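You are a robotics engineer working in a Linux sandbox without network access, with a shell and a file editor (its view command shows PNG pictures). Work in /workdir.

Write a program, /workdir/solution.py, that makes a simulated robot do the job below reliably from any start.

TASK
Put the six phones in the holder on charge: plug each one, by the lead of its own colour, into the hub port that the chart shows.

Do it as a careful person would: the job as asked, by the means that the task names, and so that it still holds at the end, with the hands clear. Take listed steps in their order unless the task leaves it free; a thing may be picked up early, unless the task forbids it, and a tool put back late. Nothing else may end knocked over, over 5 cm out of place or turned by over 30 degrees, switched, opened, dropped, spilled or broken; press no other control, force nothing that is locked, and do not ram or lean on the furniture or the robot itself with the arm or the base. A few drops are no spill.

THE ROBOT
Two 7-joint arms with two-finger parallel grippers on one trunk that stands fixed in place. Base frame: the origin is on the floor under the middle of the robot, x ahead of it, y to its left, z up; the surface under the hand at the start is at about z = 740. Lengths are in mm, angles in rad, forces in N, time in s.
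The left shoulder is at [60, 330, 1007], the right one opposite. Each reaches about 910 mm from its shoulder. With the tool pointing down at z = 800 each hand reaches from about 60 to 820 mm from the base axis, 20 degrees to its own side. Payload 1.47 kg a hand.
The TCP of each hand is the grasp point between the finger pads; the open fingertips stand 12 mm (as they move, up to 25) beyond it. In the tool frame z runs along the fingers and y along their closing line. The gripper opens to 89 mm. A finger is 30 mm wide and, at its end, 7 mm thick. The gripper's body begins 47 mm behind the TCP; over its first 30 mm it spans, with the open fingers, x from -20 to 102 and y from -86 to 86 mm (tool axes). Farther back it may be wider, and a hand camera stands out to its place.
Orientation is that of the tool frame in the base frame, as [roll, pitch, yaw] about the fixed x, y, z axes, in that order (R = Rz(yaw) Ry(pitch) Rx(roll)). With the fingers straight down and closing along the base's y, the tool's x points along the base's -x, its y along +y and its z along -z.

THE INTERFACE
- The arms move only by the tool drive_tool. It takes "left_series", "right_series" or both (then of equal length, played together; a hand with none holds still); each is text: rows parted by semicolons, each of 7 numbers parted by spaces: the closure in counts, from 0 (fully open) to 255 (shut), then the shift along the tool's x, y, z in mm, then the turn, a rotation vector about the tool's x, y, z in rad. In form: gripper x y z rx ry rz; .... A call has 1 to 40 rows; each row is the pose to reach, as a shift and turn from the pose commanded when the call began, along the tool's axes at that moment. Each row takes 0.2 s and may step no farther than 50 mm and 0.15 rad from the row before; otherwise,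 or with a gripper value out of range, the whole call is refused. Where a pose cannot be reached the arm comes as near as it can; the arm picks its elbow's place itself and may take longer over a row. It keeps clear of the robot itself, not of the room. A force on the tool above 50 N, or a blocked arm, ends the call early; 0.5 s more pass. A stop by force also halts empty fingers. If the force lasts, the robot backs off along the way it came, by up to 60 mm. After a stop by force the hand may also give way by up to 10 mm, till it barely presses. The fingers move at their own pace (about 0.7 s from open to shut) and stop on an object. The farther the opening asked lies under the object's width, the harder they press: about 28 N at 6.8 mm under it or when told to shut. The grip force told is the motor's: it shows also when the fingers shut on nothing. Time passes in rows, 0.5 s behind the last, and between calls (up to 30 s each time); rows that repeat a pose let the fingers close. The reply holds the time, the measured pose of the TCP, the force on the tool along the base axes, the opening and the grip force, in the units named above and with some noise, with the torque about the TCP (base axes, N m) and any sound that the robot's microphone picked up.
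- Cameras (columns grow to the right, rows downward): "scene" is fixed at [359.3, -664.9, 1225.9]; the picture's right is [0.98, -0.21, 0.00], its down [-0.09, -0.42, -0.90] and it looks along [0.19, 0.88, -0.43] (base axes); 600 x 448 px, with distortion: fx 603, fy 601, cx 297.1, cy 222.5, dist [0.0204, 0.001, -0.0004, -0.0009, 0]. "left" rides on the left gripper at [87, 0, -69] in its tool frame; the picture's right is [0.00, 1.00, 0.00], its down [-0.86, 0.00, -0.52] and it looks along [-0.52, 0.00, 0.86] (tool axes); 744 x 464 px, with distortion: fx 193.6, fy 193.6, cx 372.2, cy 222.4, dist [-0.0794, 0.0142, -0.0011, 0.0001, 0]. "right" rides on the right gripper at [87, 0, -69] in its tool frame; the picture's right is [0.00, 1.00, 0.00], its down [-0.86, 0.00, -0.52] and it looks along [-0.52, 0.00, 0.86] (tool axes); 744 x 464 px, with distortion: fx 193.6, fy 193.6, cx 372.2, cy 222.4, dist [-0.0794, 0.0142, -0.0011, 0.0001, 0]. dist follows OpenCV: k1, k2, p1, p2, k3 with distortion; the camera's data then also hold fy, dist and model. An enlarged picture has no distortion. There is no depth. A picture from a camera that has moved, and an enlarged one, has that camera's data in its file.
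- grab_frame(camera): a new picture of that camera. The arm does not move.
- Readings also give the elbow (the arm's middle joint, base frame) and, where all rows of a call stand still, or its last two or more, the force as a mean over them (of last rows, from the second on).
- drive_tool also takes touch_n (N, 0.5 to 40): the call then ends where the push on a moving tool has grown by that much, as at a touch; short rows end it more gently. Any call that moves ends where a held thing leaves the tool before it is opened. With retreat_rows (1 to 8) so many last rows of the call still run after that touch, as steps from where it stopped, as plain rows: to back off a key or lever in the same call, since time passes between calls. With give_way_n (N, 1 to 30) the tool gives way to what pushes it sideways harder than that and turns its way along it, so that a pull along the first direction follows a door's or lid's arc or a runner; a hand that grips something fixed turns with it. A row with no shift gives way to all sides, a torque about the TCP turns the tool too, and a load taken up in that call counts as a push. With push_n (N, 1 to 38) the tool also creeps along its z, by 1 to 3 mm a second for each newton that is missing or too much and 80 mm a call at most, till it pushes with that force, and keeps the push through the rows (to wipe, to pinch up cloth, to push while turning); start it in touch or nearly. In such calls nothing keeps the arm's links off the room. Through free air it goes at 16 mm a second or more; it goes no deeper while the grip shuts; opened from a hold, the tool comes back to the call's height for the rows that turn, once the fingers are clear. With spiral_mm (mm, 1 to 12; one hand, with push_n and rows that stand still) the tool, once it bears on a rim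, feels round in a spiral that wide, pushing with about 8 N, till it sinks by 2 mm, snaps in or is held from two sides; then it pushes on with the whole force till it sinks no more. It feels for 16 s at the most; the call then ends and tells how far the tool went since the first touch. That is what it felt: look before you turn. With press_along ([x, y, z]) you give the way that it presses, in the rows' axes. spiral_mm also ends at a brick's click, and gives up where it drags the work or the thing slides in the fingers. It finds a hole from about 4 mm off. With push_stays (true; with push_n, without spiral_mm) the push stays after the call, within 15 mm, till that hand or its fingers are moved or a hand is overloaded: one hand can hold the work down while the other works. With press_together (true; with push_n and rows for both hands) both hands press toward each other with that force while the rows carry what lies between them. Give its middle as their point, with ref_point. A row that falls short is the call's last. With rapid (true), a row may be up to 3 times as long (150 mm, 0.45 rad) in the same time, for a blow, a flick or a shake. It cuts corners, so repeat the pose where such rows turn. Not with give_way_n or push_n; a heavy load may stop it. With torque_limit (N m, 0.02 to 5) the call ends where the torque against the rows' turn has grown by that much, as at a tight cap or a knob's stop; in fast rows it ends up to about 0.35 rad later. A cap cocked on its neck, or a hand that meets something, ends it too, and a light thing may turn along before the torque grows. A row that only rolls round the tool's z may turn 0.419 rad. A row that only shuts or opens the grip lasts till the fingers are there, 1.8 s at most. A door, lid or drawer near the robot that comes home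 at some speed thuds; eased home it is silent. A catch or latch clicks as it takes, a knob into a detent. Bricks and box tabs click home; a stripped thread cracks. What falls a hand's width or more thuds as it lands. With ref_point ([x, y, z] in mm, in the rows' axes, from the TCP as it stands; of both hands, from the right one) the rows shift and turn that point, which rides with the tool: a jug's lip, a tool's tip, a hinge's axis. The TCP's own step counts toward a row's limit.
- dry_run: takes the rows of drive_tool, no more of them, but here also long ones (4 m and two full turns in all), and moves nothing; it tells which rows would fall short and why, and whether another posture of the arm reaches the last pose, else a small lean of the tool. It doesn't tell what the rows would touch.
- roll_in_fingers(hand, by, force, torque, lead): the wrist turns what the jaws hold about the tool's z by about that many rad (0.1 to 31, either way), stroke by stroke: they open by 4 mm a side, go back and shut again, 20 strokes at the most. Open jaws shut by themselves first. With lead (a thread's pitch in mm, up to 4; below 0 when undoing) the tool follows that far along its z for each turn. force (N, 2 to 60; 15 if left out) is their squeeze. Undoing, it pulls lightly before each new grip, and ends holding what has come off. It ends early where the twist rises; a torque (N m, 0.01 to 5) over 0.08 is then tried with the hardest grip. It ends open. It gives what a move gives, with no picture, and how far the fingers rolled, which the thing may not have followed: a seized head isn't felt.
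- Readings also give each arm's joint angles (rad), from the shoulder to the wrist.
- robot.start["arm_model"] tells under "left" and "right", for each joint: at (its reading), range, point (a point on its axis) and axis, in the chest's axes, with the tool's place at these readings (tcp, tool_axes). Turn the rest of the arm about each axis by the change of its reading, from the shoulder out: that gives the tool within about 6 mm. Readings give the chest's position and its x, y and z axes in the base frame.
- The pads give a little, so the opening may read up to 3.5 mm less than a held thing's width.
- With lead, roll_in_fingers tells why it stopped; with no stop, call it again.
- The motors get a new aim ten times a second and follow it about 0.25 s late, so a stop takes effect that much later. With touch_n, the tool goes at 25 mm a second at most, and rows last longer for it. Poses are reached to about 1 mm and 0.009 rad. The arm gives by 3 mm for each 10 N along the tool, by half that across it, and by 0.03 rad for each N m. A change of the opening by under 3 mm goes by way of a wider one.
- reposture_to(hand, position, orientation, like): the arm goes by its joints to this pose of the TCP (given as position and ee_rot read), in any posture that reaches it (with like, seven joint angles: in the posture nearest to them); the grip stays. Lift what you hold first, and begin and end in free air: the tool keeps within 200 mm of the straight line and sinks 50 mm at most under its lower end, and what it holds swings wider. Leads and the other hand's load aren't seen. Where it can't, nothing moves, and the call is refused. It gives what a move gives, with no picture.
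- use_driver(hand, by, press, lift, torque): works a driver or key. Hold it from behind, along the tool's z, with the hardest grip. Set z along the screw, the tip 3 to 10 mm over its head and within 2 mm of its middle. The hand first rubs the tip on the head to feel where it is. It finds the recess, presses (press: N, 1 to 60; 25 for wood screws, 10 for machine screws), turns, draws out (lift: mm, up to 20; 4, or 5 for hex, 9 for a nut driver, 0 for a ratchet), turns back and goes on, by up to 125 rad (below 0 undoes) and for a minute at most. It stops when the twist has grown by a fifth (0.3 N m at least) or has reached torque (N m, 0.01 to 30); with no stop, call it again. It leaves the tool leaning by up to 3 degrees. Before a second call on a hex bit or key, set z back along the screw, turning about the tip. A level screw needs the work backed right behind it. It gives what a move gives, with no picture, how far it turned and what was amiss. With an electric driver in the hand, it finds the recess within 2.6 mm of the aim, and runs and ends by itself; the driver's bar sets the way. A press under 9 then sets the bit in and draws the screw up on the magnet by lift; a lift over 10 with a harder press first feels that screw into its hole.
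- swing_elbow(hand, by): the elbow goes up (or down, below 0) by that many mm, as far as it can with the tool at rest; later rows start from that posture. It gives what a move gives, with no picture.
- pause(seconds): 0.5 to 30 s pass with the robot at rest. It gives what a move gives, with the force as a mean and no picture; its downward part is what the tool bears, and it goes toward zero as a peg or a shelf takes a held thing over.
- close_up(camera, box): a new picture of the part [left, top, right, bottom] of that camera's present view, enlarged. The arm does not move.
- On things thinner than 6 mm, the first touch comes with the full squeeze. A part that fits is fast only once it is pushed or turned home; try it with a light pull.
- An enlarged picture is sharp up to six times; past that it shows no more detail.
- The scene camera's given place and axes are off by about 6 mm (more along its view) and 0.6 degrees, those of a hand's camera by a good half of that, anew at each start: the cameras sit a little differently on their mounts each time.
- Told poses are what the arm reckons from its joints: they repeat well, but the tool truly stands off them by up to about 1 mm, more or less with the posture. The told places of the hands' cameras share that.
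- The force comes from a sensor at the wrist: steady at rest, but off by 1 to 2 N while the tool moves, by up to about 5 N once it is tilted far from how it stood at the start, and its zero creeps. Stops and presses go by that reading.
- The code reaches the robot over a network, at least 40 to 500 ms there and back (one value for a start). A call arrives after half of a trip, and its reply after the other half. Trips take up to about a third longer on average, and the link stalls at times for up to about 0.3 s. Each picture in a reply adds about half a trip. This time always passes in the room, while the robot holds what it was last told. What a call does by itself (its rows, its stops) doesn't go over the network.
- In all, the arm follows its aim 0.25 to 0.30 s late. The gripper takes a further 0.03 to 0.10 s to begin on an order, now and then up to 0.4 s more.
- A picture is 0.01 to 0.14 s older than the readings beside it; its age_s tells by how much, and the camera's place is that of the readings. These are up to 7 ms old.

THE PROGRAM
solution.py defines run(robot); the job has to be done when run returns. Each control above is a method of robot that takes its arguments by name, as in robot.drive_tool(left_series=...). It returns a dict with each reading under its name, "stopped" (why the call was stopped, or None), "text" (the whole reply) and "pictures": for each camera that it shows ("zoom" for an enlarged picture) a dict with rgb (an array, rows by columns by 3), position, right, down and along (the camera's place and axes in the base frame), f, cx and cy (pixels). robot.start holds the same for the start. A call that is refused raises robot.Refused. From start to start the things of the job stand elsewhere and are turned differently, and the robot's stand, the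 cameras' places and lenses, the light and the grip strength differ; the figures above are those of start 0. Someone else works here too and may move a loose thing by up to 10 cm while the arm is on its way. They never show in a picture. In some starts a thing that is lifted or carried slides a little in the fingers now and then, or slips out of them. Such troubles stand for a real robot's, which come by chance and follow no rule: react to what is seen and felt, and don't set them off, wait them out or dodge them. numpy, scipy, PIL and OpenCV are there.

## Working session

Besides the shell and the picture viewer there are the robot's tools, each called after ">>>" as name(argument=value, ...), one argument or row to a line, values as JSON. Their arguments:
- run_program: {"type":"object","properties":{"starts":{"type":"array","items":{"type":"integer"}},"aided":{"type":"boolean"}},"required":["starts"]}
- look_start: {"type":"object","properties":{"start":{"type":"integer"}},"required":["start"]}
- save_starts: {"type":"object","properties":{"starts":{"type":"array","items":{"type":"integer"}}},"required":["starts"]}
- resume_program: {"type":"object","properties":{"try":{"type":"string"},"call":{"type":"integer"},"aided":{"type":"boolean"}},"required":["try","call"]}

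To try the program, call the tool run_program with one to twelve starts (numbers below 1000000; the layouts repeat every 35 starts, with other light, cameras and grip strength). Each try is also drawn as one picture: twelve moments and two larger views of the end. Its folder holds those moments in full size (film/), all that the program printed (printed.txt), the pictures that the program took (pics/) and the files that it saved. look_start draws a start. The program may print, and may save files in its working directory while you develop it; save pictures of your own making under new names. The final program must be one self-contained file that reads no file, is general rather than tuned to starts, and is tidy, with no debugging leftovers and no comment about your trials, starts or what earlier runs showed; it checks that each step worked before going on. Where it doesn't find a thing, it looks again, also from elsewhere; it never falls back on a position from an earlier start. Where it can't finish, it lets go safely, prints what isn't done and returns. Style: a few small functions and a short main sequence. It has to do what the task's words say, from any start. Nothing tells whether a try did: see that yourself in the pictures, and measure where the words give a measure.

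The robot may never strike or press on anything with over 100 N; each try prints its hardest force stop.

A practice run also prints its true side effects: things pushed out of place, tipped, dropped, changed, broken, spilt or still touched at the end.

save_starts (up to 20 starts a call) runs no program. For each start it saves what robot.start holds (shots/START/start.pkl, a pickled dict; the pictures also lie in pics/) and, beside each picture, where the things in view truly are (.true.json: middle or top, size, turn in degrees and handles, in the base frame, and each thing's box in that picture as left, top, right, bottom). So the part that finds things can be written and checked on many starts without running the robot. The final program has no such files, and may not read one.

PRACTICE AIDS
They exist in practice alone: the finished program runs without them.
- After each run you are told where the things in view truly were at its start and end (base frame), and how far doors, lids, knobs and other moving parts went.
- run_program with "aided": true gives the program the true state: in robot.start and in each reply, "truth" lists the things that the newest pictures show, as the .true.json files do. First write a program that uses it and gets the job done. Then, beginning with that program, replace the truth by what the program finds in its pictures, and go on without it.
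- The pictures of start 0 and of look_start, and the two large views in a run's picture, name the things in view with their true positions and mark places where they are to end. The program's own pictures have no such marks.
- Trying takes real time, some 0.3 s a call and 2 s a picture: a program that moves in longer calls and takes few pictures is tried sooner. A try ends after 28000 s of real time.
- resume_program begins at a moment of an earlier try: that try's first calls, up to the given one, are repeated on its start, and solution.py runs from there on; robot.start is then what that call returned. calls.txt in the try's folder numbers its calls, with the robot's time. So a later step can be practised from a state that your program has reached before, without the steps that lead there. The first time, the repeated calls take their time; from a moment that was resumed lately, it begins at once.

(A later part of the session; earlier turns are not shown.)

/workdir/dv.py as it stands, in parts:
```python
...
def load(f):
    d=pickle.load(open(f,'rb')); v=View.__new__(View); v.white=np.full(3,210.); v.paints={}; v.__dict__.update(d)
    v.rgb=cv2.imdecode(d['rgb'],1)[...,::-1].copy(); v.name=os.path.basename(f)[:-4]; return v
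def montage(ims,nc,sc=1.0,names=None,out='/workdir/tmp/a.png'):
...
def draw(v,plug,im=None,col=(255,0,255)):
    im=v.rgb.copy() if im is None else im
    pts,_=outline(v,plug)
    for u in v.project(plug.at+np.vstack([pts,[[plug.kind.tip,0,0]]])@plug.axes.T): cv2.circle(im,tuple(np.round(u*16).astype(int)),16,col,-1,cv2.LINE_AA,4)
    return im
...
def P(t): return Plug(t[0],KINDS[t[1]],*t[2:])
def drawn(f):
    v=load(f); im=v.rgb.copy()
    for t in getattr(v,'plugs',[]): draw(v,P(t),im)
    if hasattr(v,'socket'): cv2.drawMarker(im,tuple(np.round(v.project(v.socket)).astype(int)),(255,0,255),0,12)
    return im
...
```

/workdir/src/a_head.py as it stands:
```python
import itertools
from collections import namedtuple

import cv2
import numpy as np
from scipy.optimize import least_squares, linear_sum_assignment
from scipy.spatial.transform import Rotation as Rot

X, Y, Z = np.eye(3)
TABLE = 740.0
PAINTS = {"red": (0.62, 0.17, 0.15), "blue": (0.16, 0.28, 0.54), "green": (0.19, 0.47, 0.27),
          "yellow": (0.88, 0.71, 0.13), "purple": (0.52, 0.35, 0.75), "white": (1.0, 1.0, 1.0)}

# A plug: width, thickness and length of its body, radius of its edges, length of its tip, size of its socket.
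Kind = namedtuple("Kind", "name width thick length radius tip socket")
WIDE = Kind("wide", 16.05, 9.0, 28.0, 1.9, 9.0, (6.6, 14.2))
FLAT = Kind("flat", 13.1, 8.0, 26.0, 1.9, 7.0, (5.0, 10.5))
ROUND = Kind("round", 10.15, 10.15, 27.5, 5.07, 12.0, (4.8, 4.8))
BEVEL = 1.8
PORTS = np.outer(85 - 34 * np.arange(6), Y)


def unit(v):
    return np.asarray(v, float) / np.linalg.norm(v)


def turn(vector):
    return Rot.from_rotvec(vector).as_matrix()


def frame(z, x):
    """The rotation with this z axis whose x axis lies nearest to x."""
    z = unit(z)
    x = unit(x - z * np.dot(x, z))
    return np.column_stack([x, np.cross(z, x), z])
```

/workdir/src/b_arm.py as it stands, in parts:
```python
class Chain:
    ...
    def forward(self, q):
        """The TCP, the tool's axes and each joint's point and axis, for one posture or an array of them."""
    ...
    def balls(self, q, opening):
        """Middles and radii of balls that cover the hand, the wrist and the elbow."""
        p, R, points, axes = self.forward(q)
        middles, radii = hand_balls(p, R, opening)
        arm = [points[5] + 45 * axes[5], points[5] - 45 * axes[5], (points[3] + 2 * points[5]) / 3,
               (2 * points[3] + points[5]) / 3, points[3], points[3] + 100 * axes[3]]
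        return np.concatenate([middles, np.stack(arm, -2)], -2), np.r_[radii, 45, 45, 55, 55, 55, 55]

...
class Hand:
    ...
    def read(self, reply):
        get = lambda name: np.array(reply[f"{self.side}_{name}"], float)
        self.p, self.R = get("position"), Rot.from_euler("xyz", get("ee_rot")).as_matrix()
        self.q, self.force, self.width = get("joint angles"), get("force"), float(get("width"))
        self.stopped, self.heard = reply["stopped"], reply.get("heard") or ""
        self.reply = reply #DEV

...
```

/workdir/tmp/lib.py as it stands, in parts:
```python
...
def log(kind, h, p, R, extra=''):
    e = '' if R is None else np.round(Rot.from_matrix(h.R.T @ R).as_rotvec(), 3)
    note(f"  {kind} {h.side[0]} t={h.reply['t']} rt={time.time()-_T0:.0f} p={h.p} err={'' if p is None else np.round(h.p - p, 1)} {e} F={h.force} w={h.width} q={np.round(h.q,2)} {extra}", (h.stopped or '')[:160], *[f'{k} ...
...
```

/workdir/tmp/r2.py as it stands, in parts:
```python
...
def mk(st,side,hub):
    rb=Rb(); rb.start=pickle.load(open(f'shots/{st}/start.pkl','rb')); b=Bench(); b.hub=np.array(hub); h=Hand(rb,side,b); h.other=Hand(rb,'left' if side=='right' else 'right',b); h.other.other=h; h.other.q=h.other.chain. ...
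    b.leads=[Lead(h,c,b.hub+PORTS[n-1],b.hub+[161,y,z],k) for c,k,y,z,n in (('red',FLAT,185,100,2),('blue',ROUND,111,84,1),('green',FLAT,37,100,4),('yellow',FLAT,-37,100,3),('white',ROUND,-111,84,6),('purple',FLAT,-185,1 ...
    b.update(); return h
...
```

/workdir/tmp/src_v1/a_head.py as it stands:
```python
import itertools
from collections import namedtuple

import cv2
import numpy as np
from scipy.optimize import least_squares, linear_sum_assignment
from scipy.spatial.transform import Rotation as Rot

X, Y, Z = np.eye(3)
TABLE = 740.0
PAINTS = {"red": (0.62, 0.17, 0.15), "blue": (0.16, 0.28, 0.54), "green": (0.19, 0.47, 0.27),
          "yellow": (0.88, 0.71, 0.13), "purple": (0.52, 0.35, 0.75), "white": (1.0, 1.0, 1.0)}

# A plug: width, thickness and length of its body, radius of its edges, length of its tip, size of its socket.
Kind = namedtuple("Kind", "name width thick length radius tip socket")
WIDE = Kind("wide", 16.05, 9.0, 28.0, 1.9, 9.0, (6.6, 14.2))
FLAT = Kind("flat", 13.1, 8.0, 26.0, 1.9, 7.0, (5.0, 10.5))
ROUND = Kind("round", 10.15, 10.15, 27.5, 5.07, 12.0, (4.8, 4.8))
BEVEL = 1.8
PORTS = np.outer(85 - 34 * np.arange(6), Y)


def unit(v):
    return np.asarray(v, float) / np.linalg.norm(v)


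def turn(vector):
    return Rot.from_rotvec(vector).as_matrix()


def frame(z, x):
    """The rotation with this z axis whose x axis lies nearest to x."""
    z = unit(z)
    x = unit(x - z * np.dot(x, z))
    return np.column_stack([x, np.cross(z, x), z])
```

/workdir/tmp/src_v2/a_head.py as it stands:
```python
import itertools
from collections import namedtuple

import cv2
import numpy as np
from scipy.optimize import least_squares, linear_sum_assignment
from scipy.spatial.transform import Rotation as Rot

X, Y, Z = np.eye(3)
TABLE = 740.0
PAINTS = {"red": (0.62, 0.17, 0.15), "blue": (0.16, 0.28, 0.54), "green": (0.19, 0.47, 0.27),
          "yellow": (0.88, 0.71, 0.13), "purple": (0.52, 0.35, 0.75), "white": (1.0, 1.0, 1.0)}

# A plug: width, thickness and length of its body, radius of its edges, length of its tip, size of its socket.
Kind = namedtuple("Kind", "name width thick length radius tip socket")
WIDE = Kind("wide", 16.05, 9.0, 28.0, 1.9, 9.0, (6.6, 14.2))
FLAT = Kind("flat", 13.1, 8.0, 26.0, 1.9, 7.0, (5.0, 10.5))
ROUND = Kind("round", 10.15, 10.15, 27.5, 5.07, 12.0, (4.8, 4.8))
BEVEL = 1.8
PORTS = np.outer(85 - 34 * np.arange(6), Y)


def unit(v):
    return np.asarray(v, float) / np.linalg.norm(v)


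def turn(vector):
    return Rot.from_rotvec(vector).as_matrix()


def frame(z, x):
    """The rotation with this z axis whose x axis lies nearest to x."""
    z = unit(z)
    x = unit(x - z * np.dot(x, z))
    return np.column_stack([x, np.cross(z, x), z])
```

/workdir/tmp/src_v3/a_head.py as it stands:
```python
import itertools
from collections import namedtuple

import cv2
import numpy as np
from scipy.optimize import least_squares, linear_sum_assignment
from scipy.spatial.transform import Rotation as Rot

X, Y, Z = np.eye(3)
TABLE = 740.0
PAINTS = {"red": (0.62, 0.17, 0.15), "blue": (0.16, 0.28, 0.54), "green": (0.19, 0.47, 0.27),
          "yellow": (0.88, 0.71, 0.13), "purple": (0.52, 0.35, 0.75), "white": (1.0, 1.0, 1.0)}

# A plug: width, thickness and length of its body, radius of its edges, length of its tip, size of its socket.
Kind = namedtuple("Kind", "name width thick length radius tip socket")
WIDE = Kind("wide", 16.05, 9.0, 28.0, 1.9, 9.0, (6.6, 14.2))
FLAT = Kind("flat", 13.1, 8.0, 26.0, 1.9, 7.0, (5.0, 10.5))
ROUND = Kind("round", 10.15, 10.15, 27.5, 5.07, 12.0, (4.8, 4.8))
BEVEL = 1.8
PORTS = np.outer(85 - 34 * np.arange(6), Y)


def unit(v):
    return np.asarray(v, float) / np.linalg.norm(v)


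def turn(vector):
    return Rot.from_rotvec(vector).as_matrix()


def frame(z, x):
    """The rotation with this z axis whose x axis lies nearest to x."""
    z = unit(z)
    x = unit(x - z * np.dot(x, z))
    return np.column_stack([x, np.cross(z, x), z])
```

```bash
cd /workdir && for s in 0 3 5 9 12 14; do echo "## $s"; grep -h -E "^(hang|near|width|NO|REFUSED|SEAT|socket|held|HEARD|Trace)" runs/017_start$s/log.txt | sed 's/array//g; s/np.float64//' | cut -c1-200; done
```

```text
## 0
width 12.8
hang 90.3 (([16.1, -4.8, -2.8]), ([ 0.01,  0.05, -0.33]), (0.87)) TRUE [509.0, -28.0, 840.0] yaw 76.0 tilt 19 z [816.0, 865.0] err [ 0.1 -1.1  0.1]
hang 91.8 (([15.9, -4.8, -2.6]), ([ 0.03,  0.05, -0.32]), (0.87)) TRUE [509.0, -28.0, 840.0] yaw 76.0 tilt 19 z [816.0, 865.0] err [-0.2 -1.   0.3]
hang 93.2 (([15.8, -4.8, -2.6]), ([ 0.02,  0.05, -0.32]), (0.88)) TRUE [509.0, -28.0, 840.0] yaw 76.0 tilt 19 z [816.0, 865.0] err [-0.3 -1.   0.3]
hang 94.6 (([15.8, -4.8, -2.6]), ([ 0.02,  0.05, -0.32]), (0.87)) TRUE [509.0, -28.0, 840.0] yaw 76.0 tilt 19 z [816.0, 865.0] err [-0.2 -1.   0.3]
near [17.  -4.8 -3.9] [-0.    0.03 -0.34] 0.84 TRUE [509.0, -28.0, 840.0] yaw 76.0 tilt 19 z [816.0, 865.0] err [ 1.2 -1.3 -1.1]
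width 15.6
REFUSED 3 [ 1.15  0.81 -0.15  2.27  0.78 -1.19  0.04] [ 0.74  0.42  0.09  2.65  0.42 -1.    0.12]
REFUSED 2 [ 1.15  0.81 -0.15  2.27  0.78 -1.19  0.04] [ 0.94  0.61 -0.03  2.46  0.6  -1.1   0.08]
REFUSED 1 [ 1.03  0.71 -0.08  2.37  0.69 -1.15  0.05] [ 0.94  0.61 -0.03  2.46  0.6  -1.1   0.08]
REFUSED 0 [ 0.99  0.66 -0.05  2.42  0.65 -1.13  0.07] [ 0.94  0.61 -0.03  2.46  0.6  -1.1   0.08]
REFUSED 3 [ 0.99  0.66 -0.05  2.42  0.65 -1.13  0.07] [ 0.32  0.5   0.34  2.38  0.13 -0.59  0.53]
REFUSED 2 [ 0.99  0.66 -0.05  2.42  0.65 -1.13  0.07] [ 0.65  0.58  0.15  2.4   0.39 -0.86  0.3 ]
REFUSED 1 [ 0.99  0.66 -0.05  2.42  0.65 -1.13  0.07] [ 0.82  0.62  0.05  2.41  0.52 -0.99  0.18]
REFUSED 0 [ 0.99  0.66 -0.05  2.42  0.65 -1.13  0.07] [ 0.9   0.64  0.    2.41  0.58 -1.06  0.12]
REFUSED 3 [ 0.99  0.66 -0.05  2.42  0.65 -1.13  0.07] [ 1.48  0.57 -0.92  2.58 -0.17 -0.69 -0.87]
REFUSED 2 [ 0.99  0.66 -0.05  2.42  0.65 -1.13  0.07] [ 1.24  0.62 -0.48  2.5   0.24 -0.91 -0.4 ]
REFUSED 1 [ 0.99  0.66 -0.05  2.42  0.65 -1.13  0.07] [ 1.11  0.64 -0.27  2.46  0.44 -1.02 -0.17]
REFUSED 0 [ 0.99  0.66 -0.05  2.42  0.65 -1.13  0.07] [ 1.05  0.65 -0.16  2.44  0.54 -1.07 -0.05]
NOTRAVEL left [505.27 146.96 864.91] [ 0.25  0.    0.97  0.   -1.    0.    0.97  0.   -0.25] 4
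## 3
width 13.1
hang 104.3 None TRUE [507.0, -166.0, 854.0] yaw 85.0 tilt 35 z [830.0, 877.0] err [-13.6  45.5  40.2]
hang 105.9 (([  1.2, -42.2,  10.5]), ([-0.82,  0.21,  0.11]), (0.45)) TRUE [489.0, -159.0, 854.0] yaw 78.0 tilt 36 z [830.0, 877.0] err [ 2.6 -2.7  0.4]
hang 107.7 (([  0.9, -20.7,   6.2]), ([-0.84,  0.19,  0.01]), (0.44)) TRUE [488.0, -138.0, 853.0] yaw 75.0 tilt 39 z [830.0, 876.0] err [ 3.8 -3.5 -2.8]
hang 109.4 (([  9.1, -16.9,   9.7]), ([-0.86,  0.25,  0.04]), (0.46)) TRUE [500.0, -138.0, 853.0] yaw 80.0 tilt 39 z [830.0, 876.0] err [-1.   0.5  0.5]
near [ 14.4 -17.5   5.8] [-1.08  0.27 -0.01] 0.28 TRUE [502.0, -140.0, 853.0] yaw 80.0 tilt 39 z [830.0, 876.0] err [ 2.4  0.8 -3.4]
width 0.0
## 5
width 13.3
hang 97.9 (([ -3.3, -24.6, -74. ]), ([ 0.01, -0.04, -0.01]), (0.49)) TRUE [458.0, -113.0, 840.0] yaw 76.0 tilt 8 z [816.0, 863.0] err [ 34.5 -30.8 -69.3]
hang 99.3 (([-16. ,  17.5,  -5.3]), ([ 0.06, -0.04, -0.1 ]), (0.81)) TRUE [508.0, -96.0, 836.0] yaw 75.0 tilt 8 z [813.0, 860.0] err [-28.4  -6.8   3.3]
hang 100.8 (([ 6.8, 27.3, 25.2]), ([ 1.12, -0.13, -0.13]), (0.51)) TRUE [556.0, -107.0, 839.0] yaw 73.0 tilt 12 z [814.0, 863.0] err [-53.9  12.9  30.7]
hang 102.2 (([ 8.7, 16.4, 30.5]), ([-1.22,  0.08, -0.12]), (0.5)) TRUE [544.0, -125.0, 837.0] yaw 74.0 tilt 9 z [813.0, 861.0] err [-40.3  20.7  38. ]
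near [ 9.  16.4 30.3] [-1.22  0.07 -0.12] 0.26 TRUE [519.0, -96.0, 837.0] yaw 74.0 tilt 9 z [813.0, 861.0] err [-14.9  -8.4  37.8]
width 0.0
## 9
width 13.3
hang 90.6 (([10. , -0.2, -5.4]), ([0.05, 0.03, 0.01]), (0.84)) TRUE [454.0, -70.0, 837.0] yaw 73.0 tilt 1 z [814.0, 860.0] err [-1.3  0.9  1.9]
hang 92.1 (([10.4, -0.4, -5.9]), ([0.05, 0.02, 0.01]), (0.8)) TRUE [454.0, -70.0, 837.0] yaw 73.0 tilt 1 z [814.0, 860.0] err [-0.7  0.7  1.4]
hang 93.7 (([10.6, -0.4, -6.1]), ([0.06, 0.02, 0.01]), (0.8)) TRUE [454.0, -70.0, 837.0] yaw 73.0 tilt 1 z [814.0, 860.0] err [-0.5  0.7  1.2]
hang 95.2 (([10.3, -0.4, -5.7]), ([0.05, 0.02, 0.01]), (0.8)) TRUE [454.0, -70.0, 837.0] yaw 73.0 tilt 1 z [814.0, 860.0] err [-0.9  0.8  1.6]
near [10.9 -0.6 -6.1] [0.04 0.02 0.  ] 0.75 TRUE [454.0, -70.0, 837.0] yaw 73.0 tilt 1 z [814.0, 860.0] err [-0.2  0.5  1.2]
width 16.1
REFUSED 3 [ 1.21  0.7  -0.03  2.44  0.73 -1.01  0.4 ] [ 0.71  0.47  0.2   2.56  0.32 -0.76  0.94]
REFUSED 2 [ 1.21  0.7  -0.03  2.44  0.73 -1.01  0.4 ] [ 0.96  0.58  0.09  2.5   0.53 -0.89  0.67]
REFUSED 1 [ 1.21  0.7  -0.03  2.44  0.73 -1.01  0.4 ] [ 1.09  0.64  0.03  2.47  0.63 -0.95  0.53]
REFUSED 0 [ 1.21  0.7  -0.03  2.44  0.73 -1.01  0.4 ] [ 1.15  0.67  0.    2.46  0.68 -0.98  0.47]
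REFUSED 3 [ 1.21  0.7  -0.03  2.44  0.73 -1.01  0.4 ] [-0.    0.09  0.96  2.8   0.65 -0.52  0.8 ]
REFUSED 2 [ 1.21  0.7  -0.03  2.44  0.73 -1.01  0.4 ] [ 0.6   0.4   0.47  2.62  0.69 -0.77  0.6 ]
REFUSED 1 [ 1.21  0.7  -0.03  2.44  0.73 -1.01  0.4 ] [ 0.91  0.55  0.22  2.53  0.71 -0.89  0.5 ]
REFUSED 0 [ 1.21  0.7  -0.03  2.44  0.73 -1.01  0.4 ] [ 1.06  0.63  0.1   2.49  0.72 -0.95  0.45]
REFUSED 3 [ 1.21  0.7  -0.03  2.44  0.73 -1.01  0.4 ] [ 1.01  0.37 -0.01  2.65  0.5  -0.63  0.93]
REFUSED 2 [ 1.21  0.7  -0.03  2.44  0.73 -1.01  0.4 ] [ 1.11  0.54 -0.02  2.55  0.62 -0.82  0.66]
REFUSED 1 [ 1.21  0.7  -0.03  2.44  0.73 -1.01  0.4 ] [ 1.16  0.62 -0.02  2.5   0.68 -0.92  0.53]
REFUSED 0 [ 1.21  0.7  -0.03  2.44  0.73 -1.01  0.4 ] [ 1.19  0.66 -0.03  2.47  0.7  -0.96  0.46]
NOTRAVEL left [453.5   97.92 865.83] [ 0.24  0.    0.97  0.   -1.    0.    0.97  0.   -0.24] 5
## 12
width 13.3
hang 84.5 (([10.2, 16.6, -4.6]), ([ 0.71, -0.09,  0.06]), (0.86)) TRUE [454.0, -53.0, 841.0] yaw 34.0 tilt 11 z [817.0, 866.0] err [ 2.9  0.1 -1.9]
hang 85.8 (([10.3, 16.4, -4.9]), ([ 0.71, -0.09,  0.06]), (0.87)) TRUE [454.0, -53.0, 841.0] yaw 34.0 tilt 11 z [817.0, 866.0] err [ 3.1 -0.  -2.1]
hang 87.1 (([10.1, 16.5, -4.6]), ([ 0.71, -0.09,  0.06]), (0.87)) TRUE [454.0, -53.0, 841.0] yaw 34.0 tilt 11 z [817.0, 866.0] err [ 2.9 -0.  -1.9]
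hang 88.5 (([ 7. , 16.9, -1.7]), ([ 0.75, -0.14,  0.09]), (0.85)) TRUE [454.0, -53.0, 841.0] yaw 34.0 tilt 11 z [817.0, 866.0] err [0.5 0.3 1. ]
near [ 7.2 16.7 -1.8] [ 0.73 -0.15  0.1 ] 0.73 TRUE [454.0, -53.0, 841.0] yaw 34.0 tilt 11 z [817.0, 866.0] err [0.9 0.2 0.8]
width 16.0
NOROUTE left [ 1.    0.82 -0.45  2.42 -0.38 -1.48  0.29] [-0.87 -1.31  2.03  2.79  0.52 -0.52  1.21]
REFUSED 3 [ 0.37  0.17  0.08  2.45 -1.21 -0.17  1.47] [ 0.17  0.08  0.44  2.45 -1.59  0.3   1.94]
held 0.46 moved [-4.  -0.1  2.6] [ 0.   -0.05 -0.01] TRUE [496.0, 97.0, 855.0] yaw 90.0 tilt 6 z [832.0, 879.0] err [-2.2  0.3  4.5] | prior err [-0.3  0.4  0.5]
socket [-1.  -0.4  0. ] 0.95 
SEAT the yellow lead's plug for the hub 0.2  [[-4.2, -9.5, -3.9]] 
held 0.43 moved [-3.8 -0.2  2.7] [-0.   -0.04 -0.01] TRUE [494.0, 99.0, 851.0] yaw 90.0 tilt 7 z [828.0, 874.0] err [-2.2  0.4  4.3] | prior err [-0.1  0.3  0.5]
socket [-0.6  0.   0. ] 0.92 
SEAT the yellow lead's plug for the hub -4.0  [[4.1, -0.8, 0.4]] 
held 0.43 moved [-3.9 -0.1  2.5] [ 0.   -0.05 -0.01] TRUE [493.0, 100.0, 851.0] yaw 90.0 tilt 7 z [827.0, 874.0] err [-2.4 -0.3  3.9] | prior err [-0.6 -0.3 -0. ]
socket [0.2 0.2 0. ] 0.95 
SEAT the yellow lead's plug for the hub -3.6  [[3.7, 1.8, -0.3]] 
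## 14
width 13.2
REFUSED 3 [ 1.81  0.08 -0.22  2.63  1.7  -0.65 -0.33] [ 2.48  0.73 -0.64  2.41  1.84 -0.94 -0.21]
REFUSED 2 [ 2.08  0.39 -0.37  2.52  1.75 -0.82 -0.27] [ 2.48  0.73 -0.64  2.41  1.84 -0.94 -0.21]
REFUSED 1 [ 2.08  0.39 -0.37  2.52  1.75 -0.82 -0.27] [ 2.28  0.56 -0.5   2.46  1.8  -0.88 -0.24]
REFUSED 0 [ 2.1   0.45 -0.36  2.5   1.75 -0.88 -0.24] [ 2.28  0.56 -0.5   2.46  1.8  -0.88 -0.24]
hang 106.8 (([11.3, -7.1, 13.7]), ([ 0.16,  0.1 , -0.37]), (0.56)) TRUE [361.0, -84.0, 849.0] yaw 77.0 tilt 29 z [825.0, 873.0] err [-8.2  3.6  8.2]
hang 108.2 (([12.2, -7.1, 12.9]), ([ 0.16,  0.09, -0.38]), (0.6)) TRUE [361.0, -84.0, 849.0] yaw 77.0 tilt 29 z [825.0, 873.0] err [-7.2  3.4  7.3]
hang 109.5 (([12.5, -7.2, 12.6]), ([ 0.14,  0.08, -0.39]), (0.61)) TRUE [361.0, -84.0, 849.0] yaw 77.0 tilt 29 z [825.0, 873.0] err [-6.9  3.2  7. ]
hang 110.9 (([11.8, -7. , 13.2]), ([ 0.15,  0.09, -0.38]), (0.58)) TRUE [361.0, -84.0, 849.0] yaw 77.0 tilt 29 z [825.0, 873.0] err [-7.6  3.4  7.6]
near [18.5 -7.8  7. ] [-0.06  0.05 -0.49] 0.67 TRUE [361.0, -84.0, 849.0] yaw 77.0 tilt 29 z [825.0, 873.0] err [-0.1  0.9  0.9]
width 16.0
held 0.48 moved [3.7 0.6 2.3] [-0.   -0.03 -0.01] TRUE [393.0, 97.0, 853.0] yaw 90.0 tilt 2 z [830.0, 876.0] err [-0.4 -0.6  1.1] | prior 0] err [1.5 0.1 4.7]
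HEARD thud
socket [3.6 4.  0. ] 0.43 HIDDEN
held 0.5 moved [8.9 0.3 0.4] [ 0.   -0.08 -0.01] TRUE [392.0, 97.0, 852.0] yaw 90.0 tilt 3 z [828.0, 875.0] err [ 2.3  0.2 -4.4] | prior 0] err [1.6 0.6 4.5]
socket [ 5.2 -1.2  0. ] 0.5 HIDDEN
held 0.55 moved [9.4 0.6 1. ] [ 0.   -0.08 -0.01] TRUE [393.0, 99.0, 852.0] yaw 90.0 tilt 3 z [828.0, 875.0] err [ 2.  -0.5 -5.2] | prior 0] err [1.8 0.2 4.3]
socket [-0.4 -0.6  0. ] 0.95 
SEAT the yellow lead's plug for the hub 15.3 snap [[-0.3, -0.6, -6.6]] it sank and bears again, or is held from two sides; the comm
```

```bash
cd /workdir && export PYTHONPATH=$PYTHONPATH:/workdir:/workdir/tmp && python3 - <<'E'
from dv import *
fs=[sorted(glob.glob(f'runs/017_start{s}/*_hang_*.pkl'))[-1] for s in (0,3,5,9,12,14)]
ims=[drawn(f)[:,150:594] for f in fs]+[load(sorted(glob.glob(f'runs/017_start{s}/*_scene.pkl'))[0]).rgb[:,80:524] for s in (0,3,5,9,12,14)]
montage(ims,6,0.55,[0,3,5,9,12,14]*2)
E
```

```text
(no output)
```

View /workdir/tmp/a.png

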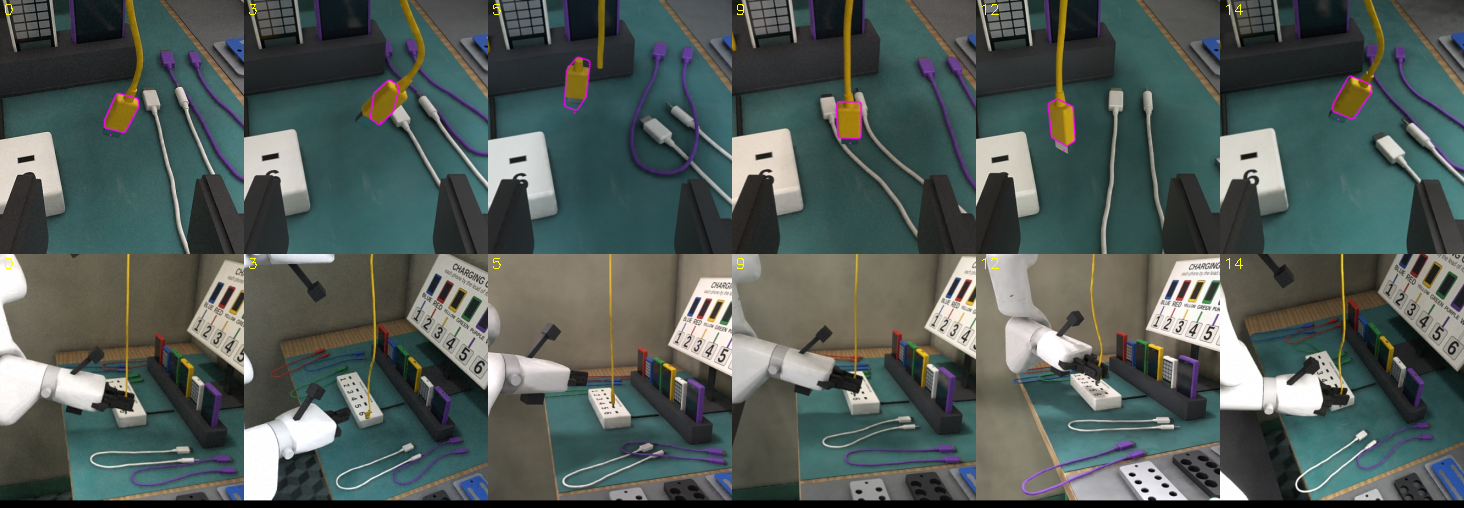

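```bash
cd /workdir && export PYTHONPATH=$PYTHONPATH:/workdir:/workdir/tmp
for s in 0 9 12; do grep -A3 "^width 1[56]" runs/017_start$s/log.txt | cut -c1-420 | head -3; done; grep -B8 "^hang" runs/017_start5/log.txt | head -9 | cut -c1-170; python3 - <<'E'
from dv import *
montage([cv2.imread(sorted(glob.glob(f'runs/017_start{s}/film/*'))[-1])[...,::-1] for s in (0,9,12)],3,0.7)
E
```

```text
width 15.6
  move r t=100.9 rt=223 p=[ 503.7   10.  1222. ] err=[-21.2 -70.   92.7]  F=[ 0.1 -0.1 -0.8] w=12.8 q=[ 1.03 -0.06  0.03  2.   -1.66  1.32 -1.19] {} 
REFUSED 3 [ 1.15  0.81 -0.15  2.27  0.78 -1.19  0.04] [ 0.74  0.42  0.09  2.65  0.42 -1.    0.12]
width 16.1
  move r t=101.9 rt=222 p=[ 455.   -30.  1209.4] err=[-18.1 -61.1  78.8]  F=[ 0.   0.9 -1.3] w=13.3 q=[ 0.1  -0.41  0.85  2.22 -1.45  1.08 -1.17] {} 
  repo l t=103.7 rt=228 p=[401.4 -62.1 790.4] err=[ 1.  -0.4  3.4] [-0.   -0.01  0.  ] F=[1.  0.8 6.2] w=16.1 q=[ 1.21  0.7  -0.03  2.44  0.73 -1.01  0.4 ] [ 0.01  0.   -0.01  0.   -0.01  0.01  0.01] 
width 16.0
  move r t=94.5 rt=216 p=[ 454.9  -37.4 1218.9] err=[-20.  -68.2  88.5]  F=[ 1.5 -1.  -1.3] w=12.9 q=[ 1.   -0.28  0.1   2.23 -1.63  1.36 -1.18] {} 
NOROUTE left [ 1.    0.82 -0.45  2.42 -0.38 -1.48  0.29] [-0.87 -1.31  2.03  2.79  0.52 -0.52  1.21]
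  move r t=85.0 rt=157 p=[ 622.  -140.1  918.6] err=[-0.3  0.9 -0.7]  F=[ 0.2 -0.8 -0.3] w=13.3 q=[ 0.33  0.33  0.04  1.81 -0.17  0.83 -2.47] {} 
  repo r t=87.7 rt=166 p=[ 581.6 -140.4 1261.1] err=[-0.4 -0.3  0.4] [-0. -0. -0.] F=[ 1.   1.8 -4.4] w=12.8 q=[ 0.55 -0.28  0.05  2.11 -1.79  0.87 -1.22] [ 0.03  0.   -0
  repo r t=88.9 rt=170 p=[ 495.5 -119.1 1260.9] err=[ 0.1 -0.2  0.2] [-0.  0. -0.] F=[ 1.6  1.8 -3.7] w=12.8 q=[ 0.72 -0.46  0.09  2.28 -1.67  1.06 -1.28] [ 0.04  0.   -0
  move l t=90.1 rt=175 p=[ 402.4  319.5 1036.4] err=  F=[ 0.6 -0.2  0. ] w=49.6 q=[-0.2  -0.65  0.18  2.45  0.13  1.13 -0.08] {} 
  repo l t=92.2 rt=181 p=[434.6 157.2 964.9] err=[ 0.  -0.3 -0. ] [-0.    0.01 -0.  ] F=[ 0.4  0.3 -0.3] w=49.6 q=[ 0.   -0.56  0.5   2.74  0.52  0.38 -0.12] [-0.01 -0.  
  repo l t=93.5 rt=187 p=[424.   85.7 946.5] err=[-0.2 -0.5  0.5] [-0.  0. -0.] F=[ 0.6 -0.1 -0.6] w=49.6 q=[ 0.26 -0.37  0.53  2.8   0.74 -0.07 -0.13] [-0.    0.    0.01
  repo l t=95.2 rt=194 p=[399.4 -34.  918.6] err=[-0.1 -0.3  0.2] [-0.  0.  0.] F=[ 0.6  0.2 -0.7] w=49.6 q=[ 1.04  0.25  0.22  2.53  1.12 -0.87 -0.21] [ 0.02 -0.   -0.02
  repo l t=96.5 rt=198 p=[379.4 -89.1 904.4] err=[-0.2  0.2  0.2] [-0.  0.  0.] F=[ 0.4  0.3 -1.4] w=49.6 q=[ 1.4   0.65 -0.    2.24  1.22 -1.22 -0.24] [ 0.01  0.   -0.01
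hang 97.9 (array([ -3.3, -24.6, -74. ]), array([ 0.01, -0.04, -0.01]), np.float64(0.49)) TRUE [458.0, -113.0, 840.0] yaw 76.0 tilt 8 z [816.0, 863.0] err [ 34.5 -30.8 -69
```

View /workdir/tmp/a.png

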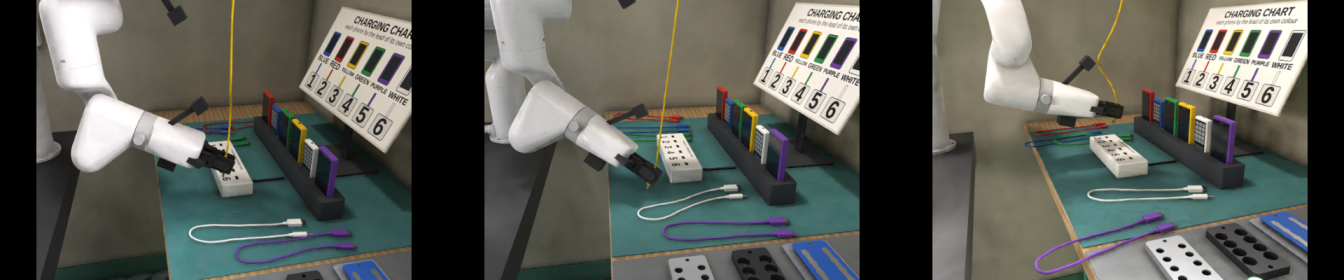

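```bash
cd /workdir && export PYTHONPATH=$PYTHONPATH:/workdir:/workdir/tmp
python3 - <<'E'
from dv import *
fs=[sorted(glob.glob(f'runs/{s}/*_held_{c}.pkl'))[k] for s,c,k in (('017_start12','yellow',0),('017_start14','yellow',0),('016_start5','yellow',0),('016_start5','yellow',1),('016_start8','white',0),('016_start8','white',1),('016_start8','blue',1),('016_start8','red',0))]
ims=[]
for f in fs:
    v=load(f); im=v.rgb.copy(); draw(v,P(v.guess),im,(0,255,255)); draw(v,P(v.plugs[0]),im); ims.append(im[:,190:554])
montage(ims,4,0.95,[f.split('/')[1][4:]+f' {P(load(f).plugs[0]).score:.2f}' for f in fs])
E
```

```text
(no output)
```

View /workdir/tmp/a.png

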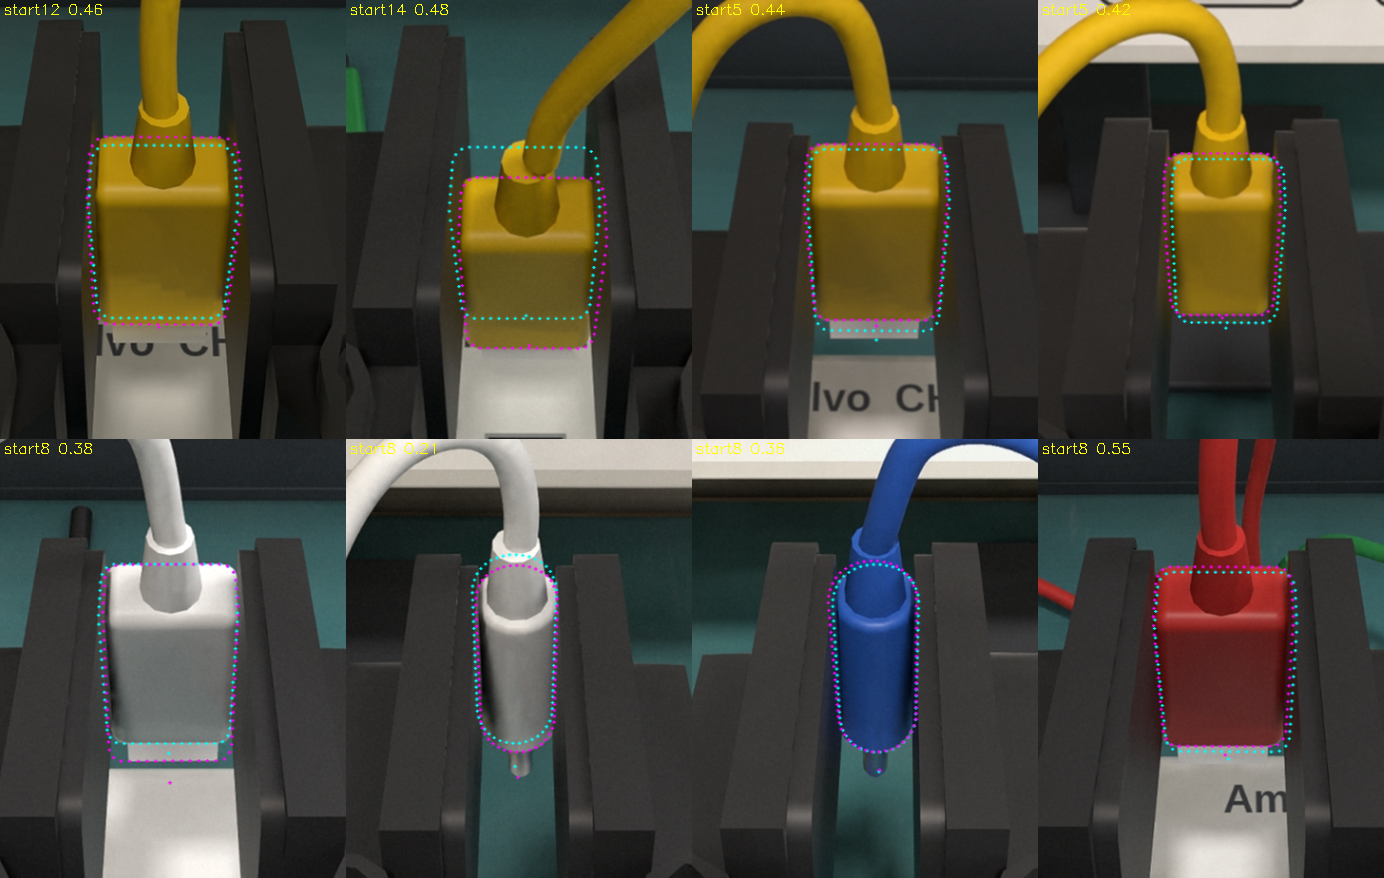

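```bash
cd /workdir && python3 - <<'E'
import glob,re,numpy as np
np.set_printoptions(precision=1,suppress=True,linewidth=200)
for d in sorted(glob.glob('runs/01[567]_start*')):
    L=open(d+'/log.txt').read()
    m=re.findall(r'^ports (\d+) \[(.*?)\] rms (\S+)',L,re.M)
    if len(m)<2: continue
    a,b=[np.array(x[1].split(),float) for x in m[:2]]
    t=re.findall(r'^TRUE \[(\S+), (\S+), 7[89]\d\.0\] yaw 9',L,re.M)
    print(d[5:],m[0][0],m[1][0],'L',a[:3],a[6:9],'R',b[:3],b[6:9],'d',a[6:9]-b[6:9],m[0][2][:4],m[1][2][:4],'true x',[x[0] for x in t[:2]])
E
```

```text
015_start0 18 18 L [-2.8  2.5  2.9] [543.5 129.8 773.9] R [ 0.7 -3.  -2.1] [544.9 129.8 774.5] d [-1.4 -0.  -0.6] 0.09 0.07 true x ['543.0', '542.0']
015_start12 12 12 L [-1.   3.4 -0.5] [493.9  80.  775.5] R [-0.6 -0.5  0.9] [495.4  80.6 774.7] d [-1.6 -0.5  0.8] 0.07 0.07 true x []
015_start3 18 18 L [0.8 3.5 4. ] [543.   30.8 775.7] R [-2.  -0.5 -3.4] [543.4  29.5 775. ] d [-0.4  1.4  0.7] 0.07 0.04 true x ['543.0', '543.0']
015_start5 18 18 L [ 1.1 -1.4  4.2] [544.4  29.  772.3] R [-0.8  2.9 -2.2] [545.7  31.  776.3] d [-1.3 -2.  -4. ] 0.21 0.07 true x ['547.0']
015_start7 18 18 L [-2.   4.2  3.5] [544.2  30.7 775.5] R [-4.1 -3.1 -1.9] [545.1  32.  773.7] d [-0.9 -1.3  1.8] 0.07 0.10 true x ['544.0', '542.0']
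015_start8 15 15 L [2.9 2.  5.6] [543.5  30.9 774.7] R [ 0.1 -0.2 -3.9] [542.7  29.3 774.1] d [0.8 1.7 0.6] 0.06 0.05 true x ['542.0']
016_start0 18 18 L [-2.   2.6  2.5] [543.8 129.2 774.1] R [ 0.7 -2.9 -1.8] [545.  129.9 774.6] d [-1.2 -0.7 -0.5] 0.08 0.06 true x ['543.0', '543.0']
016_start12 13 12 L [-1.5  3.1  0.2] [494.1  80.4 775.2] R [-0.5 -0.1 -0.5] [494.6  80.4 775.6] d [-0.6 -0.  -0.4] 0.11 0.06 true x ['493.0', '493.0']
016_start14 18 18 L [ 0.4 -0.8  2.8] [394.6  80.5 775. ] R [0.7 0.8 5. ] [395.1  81.  775.1] d [-0.5 -0.6 -0. ] 0.05 0.08 true x ['393.0', '393.0']
016_start2 18 15 L [ 0.4  2.4 -4.3] [494.4  79.7 776.1] R [ 0.6  0.3 -4.5] [493.6  81.1 775.2] d [ 0.8 -1.4  0.9] 0.09 0.09 true x ['493.0', '493.0']
016_start5 18 18 L [ 2.5  1.5 -1.7] [541.9  29.5 777.3] R [-0.6  2.6 -1.9] [545.4  31.  775.5] d [-3.5 -1.5  1.8] 0.11 0.06 true x []
016_start7 18 18 L [-2.2  4.2  3.5] [544.2  30.8 775.4] R [-4.2 -3.2 -2.8] [544.4  31.8 774.2] d [-0.2 -1.1  1.2] 0.06 0.09 true x ['543.0', '544.0']
016_start8 15 15 L [2.6 1.8 5.7] [543.8  30.8 774.9] R [ 0.1 -0.1 -3.9] [542.7  29.5 774. ] d [1.  1.3 0.9] 0.09 0.06 true x ['543.0', '542.0']
016_start9 18 18 L [ 2.4  1.2 -3. ] [493.8  80.8 775.2] R [ 0.2 -1.4 -6.3] [493.2  80.9 775.1] d [ 0.6 -0.1  0.1] 0.09 0.06 true x ['493.0', '493.0']
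017_start0 18 18 L [-2.2  2.7  2.7] [543.9 129.2 773.9] R [ 0.6 -2.6 -2.2] [544.8 130.  774.6] d [-0.9 -0.8 -0.7] 0.08 0.09 true x []
017_start12 13 12 L [-1.9  3.4  1.6] [494.8  80.7 774. ] R [-0.4 -0.3  0.4] [495.2  80.6 774.8] d [-0.4  0.2 -0.8] 0.07 0.06 true x ['491.0']
017_start14 18 18 L [ 0.9 -0.4  2.8] [394.6  80.7 774.9] R [0.3 0.8 4.2] [394.4  81.  775.5] d [ 0.1 -0.3 -0.6] 0.07 0.07 true x ['393.0']
017_start3 18 18 L [0.8 3.1 5.3] [543.7  30.9 774.6] R [-2.  -0.5 -3.6] [543.4  29.5 775.2] d [ 0.3  1.4 -0.7] 0.08 0.06 true x []
017_start5 18 18 L [ 2.7  1.8 -0.6] [542.2  29.3 776.6] R [-0.4  3.2 -1.8] [545.4  31.1 775.7] d [-3.2 -1.7  0.9] 0.08 0.07 true x []
017_start9 18 18 L [ 2.6  1.3 -2.8] [494.   80.8 775.2] R [ 0.6 -1.5 -6.7] [493.1  80.9 775.3] d [ 0.9 -0.1 -0.1] 0.07 0.05 true x []
```

```bash
cd /workdir && export PYTHONPATH=$PYTHONPATH:/workdir:/workdir/tmp && python3 - <<'E'
from r2 import *
import re
for st in (0,9,12,14):
    B=mk(st,'left',[545,130,775.]); A=B.other; q={}
    for line in open(f'runs/017_start{st}/log.txt'):
        m=re.match(r'  (move|repo) (\w) .*err=(\[.*?\])?.* q=\[(.*?)\]',line)
        if m: q[m[2]]=np.array(m[4].split(),float)
        short=m and m[3] and np.abs(np.array(m[3][1:-1].split(),float)).max()>15
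        r=re.match(r'REFUSED 0 \[(.*?)\] \[(.*?)\]',line)
        if short or r:
            ql=np.array(r[2].split(),float) if r else q['l']
            a,ra=A.chain.balls(q['r'],13); b,rb=B.chain.balls(ql,16)
            d=np.linalg.norm(a[:,None]-b,axis=-1)-ra[:,None]-rb; i,j=np.unravel_index(d.argmin(),d.shape)
            print(st,'short' if short else 'refused',round(d.min()),i-len(a),j-len(b),a[i].round(),b[j].round())
E
```

```text
0 short -5 -7 -1 [ 263.   72. 1223.] [ 254.  157. 1183.]
0 refused 18 -7 -2 [ 263.   72. 1223.] [ 186.  161. 1217.]
0 refused 12 -7 -2 [ 263.   72. 1223.] [ 195.  160. 1211.]
0 refused 14 -7 -2 [ 263.   72. 1223.] [ 176.  144. 1209.]
9 short -4 -7 -1 [ 215.   33. 1210.] [ 221.  124. 1181.]
9 refused 14 -7 -2 [ 215.   33. 1210.] [ 151.  126. 1204.]
9 refused 21 -7 -2 [ 215.   33. 1210.] [ 160.  140. 1213.]
9 refused 17 -7 -2 [ 215.   33. 1210.] [ 144.  125. 1206.]
12 short 22 -7 -2 [ 216.   22. 1219.] [ 212.  135. 1172.]
14 refused 59 -7 -1 [ 105.   -8. 1259.] [  45.  140. 1256.]
14 short 57 -7 -3 [ 107.   -7. 1261.] [ 101.  126. 1176.]
```

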